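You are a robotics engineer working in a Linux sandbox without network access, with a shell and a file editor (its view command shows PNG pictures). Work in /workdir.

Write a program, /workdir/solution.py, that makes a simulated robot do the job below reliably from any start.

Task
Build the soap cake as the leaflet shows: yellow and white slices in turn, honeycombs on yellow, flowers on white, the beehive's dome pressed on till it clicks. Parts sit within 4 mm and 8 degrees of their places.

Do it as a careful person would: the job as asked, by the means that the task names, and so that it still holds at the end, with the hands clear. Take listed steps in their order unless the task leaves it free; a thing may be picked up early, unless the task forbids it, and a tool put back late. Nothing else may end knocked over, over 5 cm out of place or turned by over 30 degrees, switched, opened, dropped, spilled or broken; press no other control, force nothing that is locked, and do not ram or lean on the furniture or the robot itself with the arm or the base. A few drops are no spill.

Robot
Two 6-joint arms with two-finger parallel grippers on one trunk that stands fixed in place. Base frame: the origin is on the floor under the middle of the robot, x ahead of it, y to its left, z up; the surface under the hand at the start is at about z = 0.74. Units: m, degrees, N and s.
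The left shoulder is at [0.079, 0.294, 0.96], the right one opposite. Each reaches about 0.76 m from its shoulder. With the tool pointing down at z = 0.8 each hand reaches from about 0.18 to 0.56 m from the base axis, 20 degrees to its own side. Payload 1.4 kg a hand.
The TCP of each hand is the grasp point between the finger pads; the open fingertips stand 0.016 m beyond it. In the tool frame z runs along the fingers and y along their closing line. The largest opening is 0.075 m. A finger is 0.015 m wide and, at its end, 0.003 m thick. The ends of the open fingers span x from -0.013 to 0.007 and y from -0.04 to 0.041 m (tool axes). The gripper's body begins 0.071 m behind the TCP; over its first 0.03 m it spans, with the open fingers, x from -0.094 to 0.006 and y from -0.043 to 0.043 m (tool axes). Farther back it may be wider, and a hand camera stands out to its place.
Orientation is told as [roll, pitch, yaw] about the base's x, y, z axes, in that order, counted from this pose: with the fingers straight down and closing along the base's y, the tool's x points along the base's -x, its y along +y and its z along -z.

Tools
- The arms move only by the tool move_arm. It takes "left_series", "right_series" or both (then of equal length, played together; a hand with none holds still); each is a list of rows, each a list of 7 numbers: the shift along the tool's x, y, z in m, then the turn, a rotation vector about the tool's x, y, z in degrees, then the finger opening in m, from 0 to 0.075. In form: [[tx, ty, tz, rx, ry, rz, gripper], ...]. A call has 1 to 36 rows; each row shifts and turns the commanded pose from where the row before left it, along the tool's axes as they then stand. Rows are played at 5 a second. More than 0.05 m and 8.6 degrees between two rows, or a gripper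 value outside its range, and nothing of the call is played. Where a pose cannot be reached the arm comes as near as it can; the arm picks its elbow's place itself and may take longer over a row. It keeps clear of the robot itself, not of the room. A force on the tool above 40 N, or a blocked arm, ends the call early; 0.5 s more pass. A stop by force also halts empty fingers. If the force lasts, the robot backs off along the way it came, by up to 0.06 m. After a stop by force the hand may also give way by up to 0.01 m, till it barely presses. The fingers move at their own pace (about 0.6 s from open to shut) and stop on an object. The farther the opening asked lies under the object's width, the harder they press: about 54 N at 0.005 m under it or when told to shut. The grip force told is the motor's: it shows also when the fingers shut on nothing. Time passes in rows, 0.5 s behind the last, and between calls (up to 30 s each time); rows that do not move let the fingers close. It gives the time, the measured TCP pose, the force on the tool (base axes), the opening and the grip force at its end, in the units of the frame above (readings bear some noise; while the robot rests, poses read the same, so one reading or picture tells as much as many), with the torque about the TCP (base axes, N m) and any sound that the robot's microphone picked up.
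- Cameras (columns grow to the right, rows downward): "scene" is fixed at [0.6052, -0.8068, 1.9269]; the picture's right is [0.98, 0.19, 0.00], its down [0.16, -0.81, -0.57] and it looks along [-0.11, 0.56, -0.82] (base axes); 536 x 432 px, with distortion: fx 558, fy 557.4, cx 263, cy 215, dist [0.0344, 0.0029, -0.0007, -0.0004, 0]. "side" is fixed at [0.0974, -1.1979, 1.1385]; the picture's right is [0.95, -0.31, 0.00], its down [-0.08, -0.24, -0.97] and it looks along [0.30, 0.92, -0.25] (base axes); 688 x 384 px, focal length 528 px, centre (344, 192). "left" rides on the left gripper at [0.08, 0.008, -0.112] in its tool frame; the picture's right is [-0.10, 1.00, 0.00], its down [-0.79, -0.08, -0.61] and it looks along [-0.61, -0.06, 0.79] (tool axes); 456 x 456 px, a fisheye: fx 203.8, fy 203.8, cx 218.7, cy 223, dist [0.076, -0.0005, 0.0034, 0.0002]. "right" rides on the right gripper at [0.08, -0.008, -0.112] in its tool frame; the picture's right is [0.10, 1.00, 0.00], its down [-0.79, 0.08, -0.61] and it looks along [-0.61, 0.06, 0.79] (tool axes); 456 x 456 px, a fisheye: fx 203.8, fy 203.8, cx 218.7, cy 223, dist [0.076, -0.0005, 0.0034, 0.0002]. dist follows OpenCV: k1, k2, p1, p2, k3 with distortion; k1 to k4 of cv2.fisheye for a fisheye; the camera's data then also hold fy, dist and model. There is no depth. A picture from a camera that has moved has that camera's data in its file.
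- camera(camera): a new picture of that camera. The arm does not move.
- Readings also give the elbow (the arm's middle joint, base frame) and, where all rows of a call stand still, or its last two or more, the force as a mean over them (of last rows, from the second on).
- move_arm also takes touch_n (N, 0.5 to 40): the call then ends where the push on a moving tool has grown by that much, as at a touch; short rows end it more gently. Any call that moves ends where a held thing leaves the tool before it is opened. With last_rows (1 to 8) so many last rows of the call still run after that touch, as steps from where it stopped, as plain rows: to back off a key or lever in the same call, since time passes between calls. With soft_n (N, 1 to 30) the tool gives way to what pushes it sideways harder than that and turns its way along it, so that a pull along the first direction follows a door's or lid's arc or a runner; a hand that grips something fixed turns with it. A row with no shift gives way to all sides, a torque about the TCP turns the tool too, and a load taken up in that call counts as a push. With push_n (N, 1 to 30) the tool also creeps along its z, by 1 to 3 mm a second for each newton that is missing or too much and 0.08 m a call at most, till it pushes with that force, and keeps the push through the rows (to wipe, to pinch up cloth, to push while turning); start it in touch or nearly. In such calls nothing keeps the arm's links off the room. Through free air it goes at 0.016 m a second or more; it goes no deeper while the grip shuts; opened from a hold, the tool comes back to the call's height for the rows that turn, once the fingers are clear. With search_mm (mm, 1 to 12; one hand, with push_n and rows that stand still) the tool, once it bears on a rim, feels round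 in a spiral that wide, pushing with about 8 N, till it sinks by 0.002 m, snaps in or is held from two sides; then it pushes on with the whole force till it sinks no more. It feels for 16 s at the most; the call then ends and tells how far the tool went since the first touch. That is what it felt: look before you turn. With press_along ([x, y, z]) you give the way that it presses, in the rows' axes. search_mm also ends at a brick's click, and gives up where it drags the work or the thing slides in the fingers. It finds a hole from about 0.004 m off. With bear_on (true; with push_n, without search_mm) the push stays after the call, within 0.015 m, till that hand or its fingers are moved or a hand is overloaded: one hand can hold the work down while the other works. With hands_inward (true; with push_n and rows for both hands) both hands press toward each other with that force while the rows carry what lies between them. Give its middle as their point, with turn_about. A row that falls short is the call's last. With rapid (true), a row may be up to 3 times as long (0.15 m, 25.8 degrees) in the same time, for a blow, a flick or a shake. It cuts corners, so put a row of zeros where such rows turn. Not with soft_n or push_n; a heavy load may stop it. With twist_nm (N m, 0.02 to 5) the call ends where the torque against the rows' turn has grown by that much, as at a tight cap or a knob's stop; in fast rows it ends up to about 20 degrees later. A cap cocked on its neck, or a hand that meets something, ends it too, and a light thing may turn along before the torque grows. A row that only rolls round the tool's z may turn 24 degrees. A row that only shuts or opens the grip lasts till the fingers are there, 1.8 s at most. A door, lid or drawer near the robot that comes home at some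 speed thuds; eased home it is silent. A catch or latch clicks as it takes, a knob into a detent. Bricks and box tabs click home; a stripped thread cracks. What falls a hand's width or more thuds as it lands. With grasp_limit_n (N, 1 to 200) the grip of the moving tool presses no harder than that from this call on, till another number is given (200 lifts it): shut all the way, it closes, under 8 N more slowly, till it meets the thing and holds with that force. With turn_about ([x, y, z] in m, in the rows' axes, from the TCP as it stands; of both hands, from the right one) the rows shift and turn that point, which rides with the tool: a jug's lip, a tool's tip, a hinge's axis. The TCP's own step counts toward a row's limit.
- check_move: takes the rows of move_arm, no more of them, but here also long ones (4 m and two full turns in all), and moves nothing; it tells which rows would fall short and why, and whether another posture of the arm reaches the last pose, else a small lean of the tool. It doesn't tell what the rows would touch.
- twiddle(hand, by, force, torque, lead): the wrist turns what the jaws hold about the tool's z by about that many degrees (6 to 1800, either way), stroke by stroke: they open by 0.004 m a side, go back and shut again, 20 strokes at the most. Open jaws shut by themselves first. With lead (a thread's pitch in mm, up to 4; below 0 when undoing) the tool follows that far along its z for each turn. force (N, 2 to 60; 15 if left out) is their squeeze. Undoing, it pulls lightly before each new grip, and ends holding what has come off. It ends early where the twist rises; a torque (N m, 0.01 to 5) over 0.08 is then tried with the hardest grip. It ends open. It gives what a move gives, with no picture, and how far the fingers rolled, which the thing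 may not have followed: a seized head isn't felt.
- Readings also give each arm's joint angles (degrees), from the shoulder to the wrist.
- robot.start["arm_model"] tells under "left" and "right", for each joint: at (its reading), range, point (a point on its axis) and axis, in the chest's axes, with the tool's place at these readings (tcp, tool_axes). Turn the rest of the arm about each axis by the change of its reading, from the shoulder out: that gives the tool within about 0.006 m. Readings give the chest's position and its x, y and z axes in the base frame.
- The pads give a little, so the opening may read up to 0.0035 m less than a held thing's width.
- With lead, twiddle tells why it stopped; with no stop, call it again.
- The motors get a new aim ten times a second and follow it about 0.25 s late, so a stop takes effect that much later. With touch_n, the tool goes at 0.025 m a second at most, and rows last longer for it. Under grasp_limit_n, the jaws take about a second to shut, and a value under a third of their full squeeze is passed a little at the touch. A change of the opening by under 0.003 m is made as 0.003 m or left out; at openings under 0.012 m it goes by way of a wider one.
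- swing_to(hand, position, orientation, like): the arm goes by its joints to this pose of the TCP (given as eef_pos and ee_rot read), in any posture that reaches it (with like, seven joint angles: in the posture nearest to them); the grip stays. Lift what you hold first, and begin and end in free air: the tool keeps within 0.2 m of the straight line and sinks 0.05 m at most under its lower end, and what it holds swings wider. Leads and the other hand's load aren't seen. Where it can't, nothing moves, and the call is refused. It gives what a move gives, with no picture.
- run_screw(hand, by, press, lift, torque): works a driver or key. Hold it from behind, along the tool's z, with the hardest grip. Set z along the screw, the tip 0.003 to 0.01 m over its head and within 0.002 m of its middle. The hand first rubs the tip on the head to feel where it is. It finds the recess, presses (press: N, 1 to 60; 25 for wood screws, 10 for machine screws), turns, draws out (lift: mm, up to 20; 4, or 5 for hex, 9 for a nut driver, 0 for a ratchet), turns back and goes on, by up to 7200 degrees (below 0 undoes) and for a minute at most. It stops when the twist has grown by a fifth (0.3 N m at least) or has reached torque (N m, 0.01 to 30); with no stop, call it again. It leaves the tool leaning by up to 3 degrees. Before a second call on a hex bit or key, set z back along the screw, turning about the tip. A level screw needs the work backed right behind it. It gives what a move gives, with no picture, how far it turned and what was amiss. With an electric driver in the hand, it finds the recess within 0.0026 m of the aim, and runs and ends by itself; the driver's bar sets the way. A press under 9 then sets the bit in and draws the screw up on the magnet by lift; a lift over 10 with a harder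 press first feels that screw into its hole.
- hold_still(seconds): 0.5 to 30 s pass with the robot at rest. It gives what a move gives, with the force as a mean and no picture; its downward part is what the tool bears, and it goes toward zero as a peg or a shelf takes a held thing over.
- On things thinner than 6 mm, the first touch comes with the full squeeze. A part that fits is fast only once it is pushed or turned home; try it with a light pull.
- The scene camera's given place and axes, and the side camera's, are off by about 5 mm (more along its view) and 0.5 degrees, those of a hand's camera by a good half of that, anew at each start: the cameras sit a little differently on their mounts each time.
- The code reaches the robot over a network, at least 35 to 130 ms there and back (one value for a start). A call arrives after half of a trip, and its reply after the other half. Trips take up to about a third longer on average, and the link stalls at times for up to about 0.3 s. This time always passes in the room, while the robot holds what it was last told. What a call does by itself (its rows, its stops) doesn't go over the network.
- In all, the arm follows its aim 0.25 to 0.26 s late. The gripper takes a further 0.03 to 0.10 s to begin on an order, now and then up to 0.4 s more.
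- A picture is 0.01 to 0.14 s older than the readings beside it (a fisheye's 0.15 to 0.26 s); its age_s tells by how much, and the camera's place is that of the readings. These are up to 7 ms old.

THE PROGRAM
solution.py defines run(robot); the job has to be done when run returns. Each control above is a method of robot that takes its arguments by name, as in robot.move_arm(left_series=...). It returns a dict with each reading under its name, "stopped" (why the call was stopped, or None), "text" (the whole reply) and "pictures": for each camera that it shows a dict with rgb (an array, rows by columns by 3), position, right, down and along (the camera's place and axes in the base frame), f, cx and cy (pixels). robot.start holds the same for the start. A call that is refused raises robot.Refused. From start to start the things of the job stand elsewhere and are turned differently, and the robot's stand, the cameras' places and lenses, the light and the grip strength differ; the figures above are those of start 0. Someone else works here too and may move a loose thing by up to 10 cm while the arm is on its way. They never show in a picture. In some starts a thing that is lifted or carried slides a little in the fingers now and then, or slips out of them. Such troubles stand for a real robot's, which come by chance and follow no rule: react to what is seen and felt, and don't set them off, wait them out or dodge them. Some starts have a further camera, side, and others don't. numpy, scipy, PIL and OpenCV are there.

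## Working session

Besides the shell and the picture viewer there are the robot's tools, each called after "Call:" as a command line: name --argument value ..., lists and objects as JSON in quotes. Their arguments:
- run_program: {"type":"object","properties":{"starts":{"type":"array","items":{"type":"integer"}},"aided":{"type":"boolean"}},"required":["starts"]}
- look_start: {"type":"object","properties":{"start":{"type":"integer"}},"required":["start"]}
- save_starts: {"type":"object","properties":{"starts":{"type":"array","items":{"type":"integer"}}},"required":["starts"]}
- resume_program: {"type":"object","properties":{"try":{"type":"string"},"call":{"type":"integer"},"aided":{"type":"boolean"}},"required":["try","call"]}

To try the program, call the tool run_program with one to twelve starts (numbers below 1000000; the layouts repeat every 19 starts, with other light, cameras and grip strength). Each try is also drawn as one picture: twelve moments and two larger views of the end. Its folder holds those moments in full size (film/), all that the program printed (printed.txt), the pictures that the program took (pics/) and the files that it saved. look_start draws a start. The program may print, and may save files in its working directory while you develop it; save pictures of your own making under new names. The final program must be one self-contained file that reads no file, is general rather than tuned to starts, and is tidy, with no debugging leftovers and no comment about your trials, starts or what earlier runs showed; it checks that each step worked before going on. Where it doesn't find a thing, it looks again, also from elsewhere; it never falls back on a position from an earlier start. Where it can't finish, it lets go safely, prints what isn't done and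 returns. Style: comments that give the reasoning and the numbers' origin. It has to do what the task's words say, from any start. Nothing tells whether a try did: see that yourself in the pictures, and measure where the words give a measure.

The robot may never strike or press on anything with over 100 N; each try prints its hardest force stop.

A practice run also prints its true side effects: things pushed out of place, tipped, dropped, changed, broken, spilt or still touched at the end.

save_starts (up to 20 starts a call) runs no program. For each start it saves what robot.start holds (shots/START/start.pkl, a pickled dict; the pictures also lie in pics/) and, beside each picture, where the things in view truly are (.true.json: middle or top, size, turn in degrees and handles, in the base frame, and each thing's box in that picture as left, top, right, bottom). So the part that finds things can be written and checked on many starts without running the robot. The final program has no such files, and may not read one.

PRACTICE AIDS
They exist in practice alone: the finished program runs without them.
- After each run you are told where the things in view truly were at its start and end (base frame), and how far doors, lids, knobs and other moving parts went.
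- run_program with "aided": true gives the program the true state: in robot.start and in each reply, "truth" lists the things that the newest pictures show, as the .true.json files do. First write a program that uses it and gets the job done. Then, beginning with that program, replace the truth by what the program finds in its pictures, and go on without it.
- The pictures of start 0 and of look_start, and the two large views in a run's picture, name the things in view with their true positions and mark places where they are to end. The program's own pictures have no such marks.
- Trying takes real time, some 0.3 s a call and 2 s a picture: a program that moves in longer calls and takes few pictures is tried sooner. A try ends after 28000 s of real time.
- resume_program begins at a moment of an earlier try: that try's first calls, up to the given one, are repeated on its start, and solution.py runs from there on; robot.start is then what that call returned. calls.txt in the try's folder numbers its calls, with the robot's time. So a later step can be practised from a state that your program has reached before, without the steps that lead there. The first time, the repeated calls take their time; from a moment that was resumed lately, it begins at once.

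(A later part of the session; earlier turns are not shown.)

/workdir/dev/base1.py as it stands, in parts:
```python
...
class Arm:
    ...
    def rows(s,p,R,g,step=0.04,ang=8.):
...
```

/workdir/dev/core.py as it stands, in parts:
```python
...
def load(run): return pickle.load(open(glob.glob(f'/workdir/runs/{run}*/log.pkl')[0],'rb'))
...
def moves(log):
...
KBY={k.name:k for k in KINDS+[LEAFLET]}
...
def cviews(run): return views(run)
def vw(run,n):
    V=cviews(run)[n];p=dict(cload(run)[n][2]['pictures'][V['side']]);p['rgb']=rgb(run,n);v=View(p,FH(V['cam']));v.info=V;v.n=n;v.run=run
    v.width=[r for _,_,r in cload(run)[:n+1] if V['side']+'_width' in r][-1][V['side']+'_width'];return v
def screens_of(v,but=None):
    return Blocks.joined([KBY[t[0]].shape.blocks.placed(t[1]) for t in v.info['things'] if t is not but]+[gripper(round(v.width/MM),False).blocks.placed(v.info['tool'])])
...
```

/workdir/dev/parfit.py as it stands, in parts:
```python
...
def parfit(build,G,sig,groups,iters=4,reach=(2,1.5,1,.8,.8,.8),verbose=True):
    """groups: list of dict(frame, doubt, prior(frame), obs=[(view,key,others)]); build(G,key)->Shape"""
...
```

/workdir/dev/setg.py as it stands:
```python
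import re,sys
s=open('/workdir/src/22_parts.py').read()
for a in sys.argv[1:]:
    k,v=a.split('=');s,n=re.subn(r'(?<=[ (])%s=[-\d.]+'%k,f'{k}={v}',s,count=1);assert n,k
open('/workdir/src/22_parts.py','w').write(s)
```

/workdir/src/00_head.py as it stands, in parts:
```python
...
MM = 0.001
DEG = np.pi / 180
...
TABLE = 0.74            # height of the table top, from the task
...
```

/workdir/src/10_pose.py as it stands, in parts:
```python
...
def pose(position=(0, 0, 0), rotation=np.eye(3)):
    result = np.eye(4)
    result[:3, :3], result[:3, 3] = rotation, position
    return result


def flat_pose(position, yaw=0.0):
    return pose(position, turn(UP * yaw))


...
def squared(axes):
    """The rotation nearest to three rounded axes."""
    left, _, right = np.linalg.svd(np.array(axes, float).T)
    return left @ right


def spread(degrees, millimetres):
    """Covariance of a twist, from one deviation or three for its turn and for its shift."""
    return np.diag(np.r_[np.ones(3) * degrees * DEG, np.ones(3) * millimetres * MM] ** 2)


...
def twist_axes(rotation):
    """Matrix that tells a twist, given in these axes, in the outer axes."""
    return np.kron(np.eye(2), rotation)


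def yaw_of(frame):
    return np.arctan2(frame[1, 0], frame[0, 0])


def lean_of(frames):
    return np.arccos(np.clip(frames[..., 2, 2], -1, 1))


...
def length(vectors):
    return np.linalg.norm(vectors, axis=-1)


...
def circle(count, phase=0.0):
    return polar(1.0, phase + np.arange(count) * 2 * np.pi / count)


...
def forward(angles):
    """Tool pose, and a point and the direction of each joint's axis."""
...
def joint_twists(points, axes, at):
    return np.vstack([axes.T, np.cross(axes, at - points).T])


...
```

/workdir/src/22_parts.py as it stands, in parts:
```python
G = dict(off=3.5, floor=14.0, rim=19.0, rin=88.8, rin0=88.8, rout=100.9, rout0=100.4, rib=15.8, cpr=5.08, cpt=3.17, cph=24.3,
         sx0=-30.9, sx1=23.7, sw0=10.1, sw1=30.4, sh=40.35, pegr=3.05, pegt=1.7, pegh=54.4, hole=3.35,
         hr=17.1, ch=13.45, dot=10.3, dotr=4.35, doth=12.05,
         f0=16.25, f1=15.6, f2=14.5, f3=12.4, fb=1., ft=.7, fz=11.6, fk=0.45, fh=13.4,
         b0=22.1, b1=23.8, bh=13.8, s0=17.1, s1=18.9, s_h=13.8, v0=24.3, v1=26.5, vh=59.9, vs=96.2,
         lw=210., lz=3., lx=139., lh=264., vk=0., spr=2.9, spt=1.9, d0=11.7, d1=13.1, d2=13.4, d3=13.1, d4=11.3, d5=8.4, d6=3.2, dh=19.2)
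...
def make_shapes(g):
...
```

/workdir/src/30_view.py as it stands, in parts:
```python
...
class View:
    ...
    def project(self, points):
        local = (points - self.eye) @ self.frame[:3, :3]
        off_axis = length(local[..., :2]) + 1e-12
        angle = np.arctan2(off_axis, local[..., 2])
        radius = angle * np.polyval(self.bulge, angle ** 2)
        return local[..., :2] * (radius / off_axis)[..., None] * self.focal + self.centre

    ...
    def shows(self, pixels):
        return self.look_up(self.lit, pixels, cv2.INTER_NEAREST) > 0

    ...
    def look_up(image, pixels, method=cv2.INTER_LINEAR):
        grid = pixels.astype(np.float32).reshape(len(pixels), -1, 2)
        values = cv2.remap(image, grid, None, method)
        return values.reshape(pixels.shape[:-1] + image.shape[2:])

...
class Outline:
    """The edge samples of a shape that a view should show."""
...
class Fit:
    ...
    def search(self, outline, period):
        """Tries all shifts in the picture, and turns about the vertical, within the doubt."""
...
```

View /workdir/v/a.png

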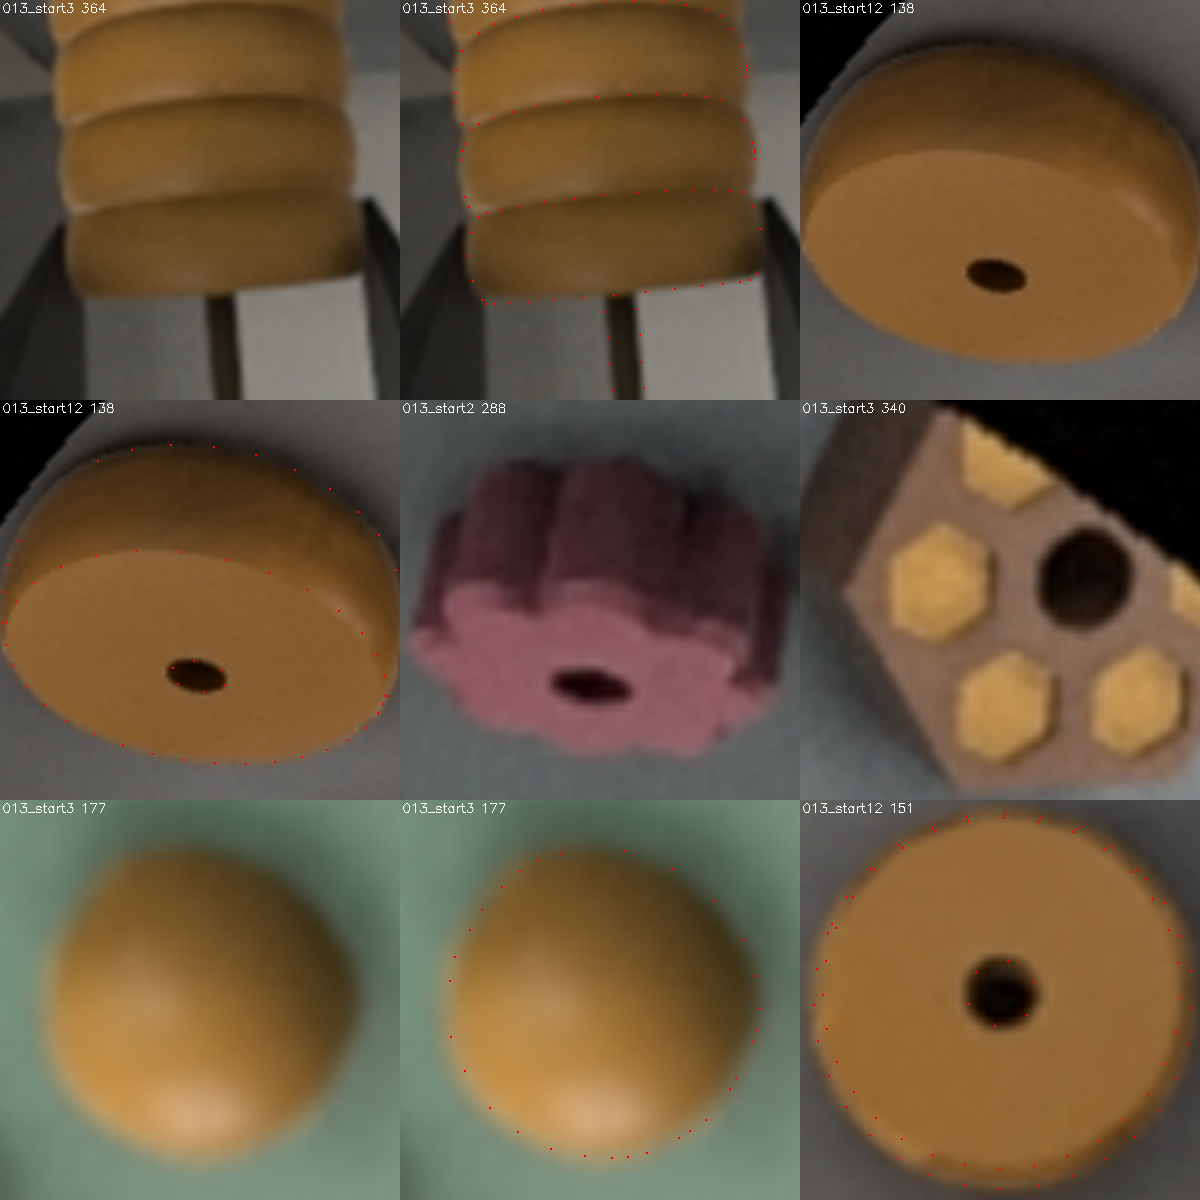

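```bash
cd /workdir/dev && cat > f13.py <<'EOF'
from parfit import *
import collections
KEY={'hive base':'hive','big ring':'big','small ring':'small','dome':'dome','honeycomb':'comb','flower':'flower','yellow slice':'slice','white slice':'slice','plate':'plate'}
@functools.lru_cache(64)
def _ms(t): return make_shapes(dict(t))
def build(G,key): return _ms(tuple(G.items()))[key]
def groups(runs,kinds,dmax=.26,most=14,zdoubt=.5):
    out=[]
    for run in runs:
        V=cviews(run);C=[]
        for n,v in V.items():
            for t in v['things']:
                d=length(t[1][:3,3]-v['cam'][:3,3])
                if t[0] in kinds and t[4] and not t[3] and d<dmax and t[2]>2: C.append((d,n,t))
        C.sort(key=lambda c:c[0]);cnt=0;used=[]
        for d,n,t in C:
            if cnt>=most: break
            T=t[1];z=T[2,3]-TABLE
            if lean_of(T)>3*DEG: continue
            # level: mat if green round it
            v=vw(run,n);ring=np.c_[T[:2,3]+circle(16)*(length(KBY[t[0]].shape.points[:,:2]).max()+.004),np.full(16,.743)];px=v.project(ring);tn=v.look_up(v.tints,px)
            ok=v.shows(px)&(tn[:,0]<.06)&(v.look_up(v.colour,px)[:,1]>.15);g=(tn[ok,0]<-.12)
            if z>.0105:
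                if t[0] in('hive base','yellow slice','white slice') and z<.022: lv=.014
                else: continue
            elif ok.sum()<5: continue
            elif g.mean()>.95: lv=.006
            elif g.mean()<.05: lv=0
            else: continue
            s=(T[:3,3]-v.eye);P=flat_pose(T[:3,3]+s*((TABLE+lv-T[2,3])/s[2]),yaw_of(T))
            o=Outline(v,KBY[t[0]].shape,T,screens_of(v,t))
            if o.size<.7*o.whole or o.pixels[:,1].min()<25: continue
            cnt+=1;out.append(dict(frame=P,prior=P,doubt=spread([.3,.3,3],[3,3,zdoubt]),obs=[(v,KEY[t[0]],screens_of(v,t))],dz=z-lv))
    print(len(out),'views; believed dz',np.array([g['dz'] for g in out])/MM if len(out)<0 else (np.mean([g['dz'] for g in out])/MM).round(2));return out
RUNS=['012_start2','013_start2','013_start3','013_start12']
SIG={'hive':dict(v0=1,v1=1,vh=1,vs=2,spr=.3,vk=.3),'big':dict(b0=1,b1=1,bh=1,hole=.5),'small':dict(s0=1,s1=1,s_h=1,hole=.5),'dome':dict(d0=1,d1=1,d2=1,d3=1,d4=1,d5=1,d6=1,dh=1),
 'comb':dict(hr=1,ch=1,dot=.5,dotr=.5,doth=1,hole=.5),'flower':dict(f0=1,f1=1,f2=1,f3=1,ft=.1,fz=1,fk=.3,fh=1,hole=.5),'slice':dict(sx0=1,sx1=1,sw0=1,sw1=1,sh=1,pegr=.3,pegh=1,pegt=.5)}
if __name__=='__main__':
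  for key in sys.argv[1:]:
    print(key,{k:G[k] for k in SIG[key]});gs=groups(RUNS,[k for k in KEY if KEY[k]==key],most=8)
    parfit(build,dict(G),SIG[key],gs,iters=5)
EOF
time python f13.py hive big small dome comb flower slice
```

```text
hive {'v0': 24.3, 'v1': 26.5, 'vh': 59.9, 'vs': 96.2, 'spr': 2.9, 'vk': 0.0}
7 views; believed dz 0.89
score 0.549; score 0.656; score 0.681; score 0.683; score 0.685; {'v0': '24.83(0.13)', 'v1': '27.14(0.09)', 'vh': '59.91(0.18)', 'vs': '96.69(0.25)', 'spr': '3.02(0.06)', 'vk': '-0.01(0.05)'}
big {'b0': 22.1, 'b1': 23.8, 'bh': 13.8, 'hole': 3.35}
8 views; believed dz -0.43
score 0.756; score 0.823; score 0.829; score 0.830; score 0.828; {'b0': '21.95(0.06)', 'b1': '24.06(0.07)', 'bh': '13.92(0.10)', 'hole': '3.49(0.08)'}
small {'s0': 17.1, 's1': 18.9, 's_h': 13.8, 'hole': 3.35}
8 views; believed dz -0.68
score 0.771; score 0.802; score 0.804; score 0.803; score 0.802; {'s0': '17.14(0.07)', 's1': '18.71(0.08)', 's_h': '13.48(0.11)', 'hole': '3.42(0.11)'}
dome {'d0': 11.7, 'd1': 13.1, 'd2': 13.4, 'd3': 13.1, 'd4': 11.3, 'd5': 8.4, 'd6': 3.2, 'dh': 19.2}
7 views; believed dz -0.94
score 0.801; score 0.886; score 0.887; score 0.883; score 0.884; {'d0': '11.47(0.40)', 'd1': '13.45(0.13)', 'd2': '13.34(0.17)', 'd3': '13.37(0.11)', 'd4': '11.25(0.26)', 'd5': '8.36(0.53)', 'd6': '3.20(1.00)', 'dh': '19.84(0.61)'}
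comb {'hr': 17.1, 'ch': 13.45, 'dot': 10.3, 'dotr': 4.35, 'doth': 12.05, 'hole': 3.35}
8 views; believed dz -0.46
score 0.780; score 0.805; score 0.806; score 0.805; score 0.805; {'hr': '16.96(0.06)', 'ch': '13.34(0.15)', 'dot': '10.19(0.06)', 'dotr': '4.16(0.06)', 'doth': '12.31(0.25)', 'hole': '3.20(0.11)'}
flower {'f0': 16.25, 'f1': 15.6, 'f2': 14.5, 'f3': 12.4, 'ft': 0.7, 'fz': 11.6, 'fk': 0.45, 'fh': 13.4, 'hole': 3.35}
10 views; believed dz -0.17
score 0.609; score 0.638; score 0.645; score 0.650; score 0.644; {'f0': '15.98(0.15)', 'f1': '15.93(0.08)', 'f2': '14.58(0.14)', 'f3': '12.44(0.22)', 'ft': '0.90(0.02)', 'fz': '11.64(0.20)', 'fk': '0.51(0.08)', 'fh': '13.13(0.13)', 'hole': '3.37(0.11)'}
slice {'sx0': -30.9, 'sx1': 23.7, 'sw0': 10.1, 'sw1': 30.4, 'sh': 40.35, 'pegr': 3.05, 'pegh': 54.4, 'pegt': 1.7}
24 views; believed dz 0.29
score 0.776; score 0.838; score 0.842; score 0.841; score 0.840; {'sx0': '-30.91(0.09)', 'sx1': '23.99(0.07)', 'sw0': '10.03(0.04)', 'sw1': '30.49(0.05)', 'sh': '40.25(0.10)', 'pegr': '3.12(0.03)', 'pegh': '53.95(0.13)', 'pegt': '1.64(0.06)'}
real	1m7.842s
user	1m7.316s
sys	0m0.839s
```

```bash
cd /workdir/dev && python setg.py v0=24.85 v1=27.1 vh=60.0 vs=96.6 spr=3.0 b0=22.0 b1=24.05 bh=14.0 s0=17.3 s1=18.9 s_h=13.8 hole=3.4 hr=17.0 ch=13.3 dot=10.2 dotr=4.2 doth=12.3 f0=16.05 f1=15.85 f2=14.55 ft=.88 fh=13.1 fk=0.5 sx0=-30.9 sx1=24.0 sw0=10.05 sw1=30.5 sh=40.2 pegr=3.1 pegh=54.0 pegt=1.65 d1=13.4 d3=13.3 dh=19.6 && python -c "
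from core import *
for run in ('013_start2','013_start3','013_start12'):
  L=load(run);S=L[0][2];chest=pose(S['chest position'],squared(S['chest axes']))
  for side in ('left','right'):
    X=[];Y=[]
    for n,s,c,r,kw,rep in moves(L):
        if s!=side or rep['stopped']: continue
        T,p,a=forward(r*DEG);J=twist_axes(chest[:3,:3])@joint_twists(p,a,T[:3,3]);w=np.r_[rep[s+'_wrist_torque'],rep[s+'_ft_force']]
        X.append((c-r)*DEG);Y.append(-J.T@w)
    X=np.array(X);Y=np.array(Y)
    if len(X)<30: continue
    o=[np.polyfit(X[:,j],Y[:,j],1) for j in range(6)]
    print(run,side,len(X),np.array([k[0] for k in o]).round(1),np.array([k[1] for k in o]).round(2),np.array([np.std(Y[:,j]-np.polyval(o[j],X[:,j])) for j in range(6)]).round(2))
"
```

```text
013_start2 left 175 [ 4.1 37.6  7.3  1.8  2.5  2.1] [ 0.02  0.05 -0.16 -0.14 -0.    0.01] [0.28 0.82 0.94 0.7  0.11 0.09]
013_start2 right 180 [207.9  26.8  -0.5  -1.2  13.5   4.8] [-0.29  0.66  0.28 -0.05  0.02 -0.01] [1.04 1.7  1.14 0.63 0.13 0.1 ]
013_start3 left 388 [122.8 102.6  38.6  12.3  12.9   4.2] [-0.15  0.08  0.39 -0.09 -0.01  0.01] [0.48 1.67 1.16 0.65 0.14 0.09]
013_start3 right 38 [ 20.  -13.9  -6.8  35.2  -0.4   1.4] [-0.06 -0.33 -0.51 -0.46  0.03 -0.02] [0.25 0.77 1.14 0.87 0.09 0.05]
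013_start12 left 281 [16.2 30.4 -5.6  3.7  2.6  3.9] [ 0.01  0.15 -0.03 -0.06  0.01 -0.01] [0.31 0.94 1.02 0.81 0.1  0.12]
```

```bash
cd /workdir/dev && python -c "
from core import *
R=[]
for run in ('013_start2','013_start3','013_start12'):
    L=load(run);S=L[0][2];chest=pose(S['chest position'],squared(S['chest axes']))
    for n,s,c,r,kw,rep in moves(L):
        T,p,a=forward(r*DEG);J=twist_axes(chest[:3,:3])@joint_twists(p,a,T[:3,3]);w=np.r_[rep[s+'_wrist_torque'],rep[s+'_ft_force']]
        if length(w[3:])>11 and not rep['stopped']: R.append(np.r_[(c-r)*DEG,-J.T@w]);
        if w[5]>12: print(run,n,w[3:],(c-r).round(1),(-J.T@w).round(1))
R=np.array(R);print(len(R),[(R[:,j]@R[:,6+j]/(R[:,j]@R[:,j])).round(1) for j in range(6)])
" | tail -32
```

```text
013_start2 405 [  9.4 -10.8  14.6] [  1.3   1.1   0.5  -0.9 -13.7   0.2] [ 6.9  6.7  3.4 -0.1 -3.5  0.1]
013_start2 407 [10.2 -8.1 14. ] [  1.2   0.9   0.5  -1.  -14.    0.1] [ 6.   6.7  3.9  0.4 -3.2  0.1]
013_start2 409 [  8.4 -14.7  14.7] [  1.4   1.2   0.4  -1.2 -16.   -0. ] [ 8.3  6.2  2.4 -0.9 -3.8 -0.1]
013_start3 414 [-1.6  3.  14.4] [ 0.   1.   0.8 -1.6 -2.4  0.1] [-0.9  6.3  2.8 -0.6 -0.7 -0.1]
013_start3 415 [-3.1  5.1 18.4] [-0.2  1.2  0.8 -1.8 -3.1 -0.1] [-1.5  7.8  3.1 -1.1 -0.9 -0.2]
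013_start3 435 [-0.7  3.5 13.6] [ 0.   0.8  1.  -2.4 -0.6  0. ] [-1.4  6.   2.7 -0.5 -0.4 -0. ]
013_start3 486 [-0.6  0.9 12.4] [ 0.2  1.  -0.1 -1.3 -3.  -0.1] [-0.3  5.8  3.  -0.  -0.8 -0. ]
013_start3 526 [ 2.5  3.9 14.6] [-0.2  0.9  0.4 -2.  -0.5  0.2] [-1.7  5.   2.4 -0.6 -0.4 -0. ]
013_start3 527 [ 0.4  7.1 18.2] [-0.3  1.   0.5 -2.5 -1.3 -0.1] [-2.1  6.1  2.2 -1.1 -0.5 -0.1]
013_start3 532 [ 2.4  3.9 14.7] [-0.1  0.8  0.7 -1.8 -1.2 -0. ] [-1.6  5.   2.4 -0.6 -0.4 -0. ]
013_start3 533 [ 3.   4.5 18. ] [-0.2  0.9  0.8 -2.  -1.9  0.1] [-2.   6.1  3.  -0.8 -0.5  0. ]
013_start3 538 [ 3.1  4.3 14.9] [-0.3  1.   0.4 -1.7 -0.9 -0.1] [-1.9  5.1  2.6 -0.6 -0.3 -0. ]
013_start3 539 [ 2.2  7.3 20.2] [-0.4  1.   0.7 -2.3 -1.4 -0.1] [-2.5  6.8  2.9 -1.  -0.6 -0.1]
013_start3 544 [ 2.5  3.4 16.3] [-0.2  0.8  0.6 -1.6 -1.1 -0.2] [-1.5  5.7  2.9 -0.5 -0.7 -0. ]
013_start3 545 [ 3.4  3.6 18.3] [-0.2  1.1  0.5 -1.8 -1.8 -0. ] [-1.8  6.4  3.4 -0.5 -0.7  0. ]
013_start3 550 [ 4.6  4.4 16. ] [-0.3  1.   0.3 -1.4 -0.9 -0.2] [-2.4  5.7  3.2 -0.3 -0.3 -0. ]
013_start3 551 [ 4.6  6.4 20.8] [-0.4  1.1  0.5 -1.9 -1.5 -0.3] [-2.9  7.2  3.7 -0.7 -0.5 -0.1]
013_start3 556 [ 0.7  5.5 13.7] [-0.1  0.7  0.6 -2.1 -1.1 -0.3] [-1.6  4.6  1.7 -0.8 -0.3 -0.2]
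013_start3 557 [ 0.3  6.2 17.5] [-0.2  0.4  1.2 -3.2 -2.  -0.7] [-1.7  5.8  2.1 -1.1 -0.6 -0.2]
013_start3 566 [-2.  -1.9 12.7] [ 0.4  0.9 -0.  -1.1 -0.4  0.4] [ 1.   4.2  1.8 -1.1 -0.   0.1]
013_start3 572 [-0.8 -3.  13.4] [ 0.   0.9  0.2 -1.4  0.4 -0. ] [ 0.9  4.8  2.5 -0.8  0.2  0. ]
013_start3 578 [ 1.2 -3.9 14.6] [ 0.3  0.8  0.6 -1.4  0.4 -0.2] [ 0.4  5.1  2.9 -0.8  0.2 -0. ]
013_start3 583 [ 1.7 -6.  13.1] [ 0.2  0.4  0.6 -1.2  0.5 -0.2] [ 0.7  5.1  3.6 -0.1  0.2 -0. ]
013_start3 584 [ 2.2 -6.6 17.2] [ 0.2  0.8  0.5 -1.5  0.5 -0.2] [ 0.6  6.5  4.3 -0.3  0.1 -0. ]
013_start3 590 [ 0.5 -1.5 13.7] [ 0.1  0.6  0.7 -1.8  0.6 -0.3] [ 0.2  4.7  2.3 -1.   0.4  0. ]
013_start3 595 [ 0.7 -6.8 13. ] [ 0.3  0.6  0.3 -1.1  0.6 -0.2] [ 1.1  5.1  3.6 -0.  -0.  -0. ]
013_start3 596 [ 1.  -3.7 14.3] [ 0.3  1.   0.2 -1.3  0.5 -0.3] [ 0.4  5.1  2.9 -0.7  0.2 -0. ]
40 [np.float64(308.2), np.float64(347.9), np.float64(231.3), np.float64(20.8), np.float64(13.7), np.float64(8.0)]
```

```bash
cd /workdir && python - <<'EOF'
import re,glob,numpy as np
for f in sorted(glob.glob('runs/013*/trace.txt')):
    last=None;rows=[]
    for l in open(f):
        if 'FETCH' in l: kind=l.split()[2];first=True
        m=re.search(r'held (\w+) moved \[(.*)\]',l)
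        if m and kind!='hive':
            v=np.array(m[2].split(),float)
            if m[1]=='False' or abs(v[:3]).max()>2.5 or abs(v[3:]).max()>1.8: print(f[5:16],first,l.strip())
            rows.append(np.r_[first,v]);first=False
    R=np.array(rows);print('first',R[R[:,0]==1,1:].std(0).round(2),R[R[:,0]==1,1:].mean(0).round(2),'later',R[R[:,0]==0,1:].std(0).round(2))
EOF
sed -n 1,40p runs/013_start12/trace.txt | cut -c1-120
```

```text
013_start12 True 129    held True moved [1.7 1.4 1.2 0.8 -0.4 -2.2]
013_start12 True 218    held True moved [0.3 0.4 0.3 1.9 0.0 -1.2]
013_start12 True 272    held True moved [-0.0 -0.2 -0.3 4.4 0.5 3.8]
first [0.67 0.63 0.73 1.41 0.5  1.58] [ 0.39  0.2   0.28  0.92 -0.09 -0.36] later [0.42 0.5  0.18 0.14 0.29 0.21]
013_start2/ True 107    held True moved [0.6 -0.4 -0.1 0.3 -0.7 1.9]
013_start2/ False 281    held True moved [3.5 -2.2 3.8 0.1 -0.5 1.4]
013_start2/ True 328    held True moved [0.1 -0.5 -0.5 -0.0 -0.3 -1.9]
first [0.53 0.7  0.63 0.47 0.28 1.24] [ 0.    0.01 -0.13 -0.23 -0.08 -0.6 ] later [0.61 0.52 0.67 0.28 0.12 0.28]
013_start3/ False 104    held True moved [0.4 2.2 0.5 2.3 -0.1 -0.6]
013_start3/ False 177    held True moved [0.9 0.8 0.6 2.3 -0.2 -1.2]
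013_start3/ False 192    held True moved [-0.2 3.1 1.0 0.1 -0.3 1.7]
013_start3/ False 196    held True moved [0.7 -1.2 3.4 2.6 0.6 4.7]
013_start3/ True 316    held True moved [-2.4 3.2 -2.2 1.3 0.5 -2.5]
first [0.83 1.21 0.69 0.76 0.28 0.81] [-0.12  0.02 -0.4  -0.04  0.01 -0.64] later [0.28 0.74 0.62 0.72 0.14 0.89]
49 FOUND 4 4412 4432 4 4 4 4 4321 4434
49 FETCH yellow slice [507 307 747] lean 0 left w 55 floor 24 head -91 tilt -0 slack 32
53     z 91.6 miss [-0.3 0.7 -2.3] lead [-0.2 0.5 -1.6] F [-1 0 1]
54     z 80.6 miss [0.6 0.6 -0.3] lead [0.3 0.9 -1.8] F [-1 -1 2]
56     z 50.2 miss [-0.2 0.3 -0.6] lead [0.1 1.0 -2.2] F [0 -0 1]
57     z 46.2 miss [-0.0 -0.0 0.4] lead [0.1 1.0 -1.9] F [1 0 2]
58    fingers 0.0 -> 54.1, 58 N
60    held True moved [0.5 -0.1 0.8 0.6 -0.4 -0.0]
60  DELIVER seat 4 [423 53 754] head -56 tilt -0 slack 32
62    held True moved [-0.1 0.1 0.0 -0.0 0.0 0.2]
63     z 111.7 miss [-0.5 0.3 -2.8] lead [-0.4 0.3 -2.5] F [-1 1 0]
64     z 100.7 miss [-0.5 0.1 0.8] lead [-0.7 0.3 -2.1] F [-1 0 0]
65     z 67.7 miss [-0.2 0.2 0.3] lead [-0.8 0.4 -1.9] F [-0 0 2]
66    held True moved [-0.1 0.3 -0.2 0.1 0.1 -0.1]
67     z 61.6 miss [-0.2 -0.6 -0.4] lead [-0.9 0.1 -2.1] F [-1 0 -0]
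67    sink
68     z 53.6 miss [0.1 -0.1 -0.3] lead [-0.9 0.1 -2.1] F [1 0 1]
69     z 53.6 miss [0.1 -0.1 -0.3] lead [-0.9 0.1 -2.1] F [-0 0 2]
69    sunk True [0.1 -0.1 -0.3]
70    held True moved [0.0 -0.2 -0.3 -0.2 0.1 -0.3]
71    fingers 62.6 -> 62.0, 0 N
73  PLACED [-0.1 0.1 -0.1] yaw 0.2 lean 0.4 trust 4
73 FETCH yellow slice [406 212 747] lean 1 left w 55 floor 24 head -91 tilt 8 slack 30
76     z 92.1 miss [0.3 -1.8 -2.7] lead [0.2 -1.3 -1.9] F [-0 -1 1]
77     z 81.1 miss [0.4 -1.1 0.5] lead [0.5 -2.0 -1.5] F [-0 -1 1]
79     z 50.7 miss [-0.7 -1.0 0.1] lead [0.0 -2.7 -1.5] F [0 1 2]
80     z 46.7 miss [0.2 -0.0 0.3] lead [0.2 -2.8 -1.3] F [-2 1 1]
81    fingers 0.0 -> 54.1, 57 N
83    held True moved [-1.0 0.1 -0.0 -0.3 1.0 -0.6]
83  DELIVER seat 2 [485 114 754] head 24 tilt 8 slack 34
85    held True moved [-0.1 -1.1 0.1 -0.2 -0.1 -0.1]
86     z 111.6 miss [0.8 -1.7 -1.7] lead [0.7 -1.5 -1.5] F [-5 2 -2]
87     z 100.6 miss [-1.2 -0.4 -1.4] lead [0.0 -1.8 -2.3] F [0 0 0]
88     z 67.6 miss [-0.7 -0.1 0.2] lead [-0.4 -1.8 -2.2] F [-1 2 0]
89    held True moved [0.2 -0.3 -0.0 -0.1 -0.1 0.1]
90     z 61.6 miss [0.3 0.4 0.3] lead [-0.2 -1.6 -2.1] F [1 -1 0]
90    sink
91     z 53.6 miss [0.5 -0.0 -0.8] lead [-0.1 -1.6 -2.1] F [3 -1 5]
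92     z 53.6 miss [0.5 -0.0 -0.8] lead [0.1 -1.6 -2.1] F [2 -0 6]
92    sunk True [0.5 -0.0 -0.8]
```

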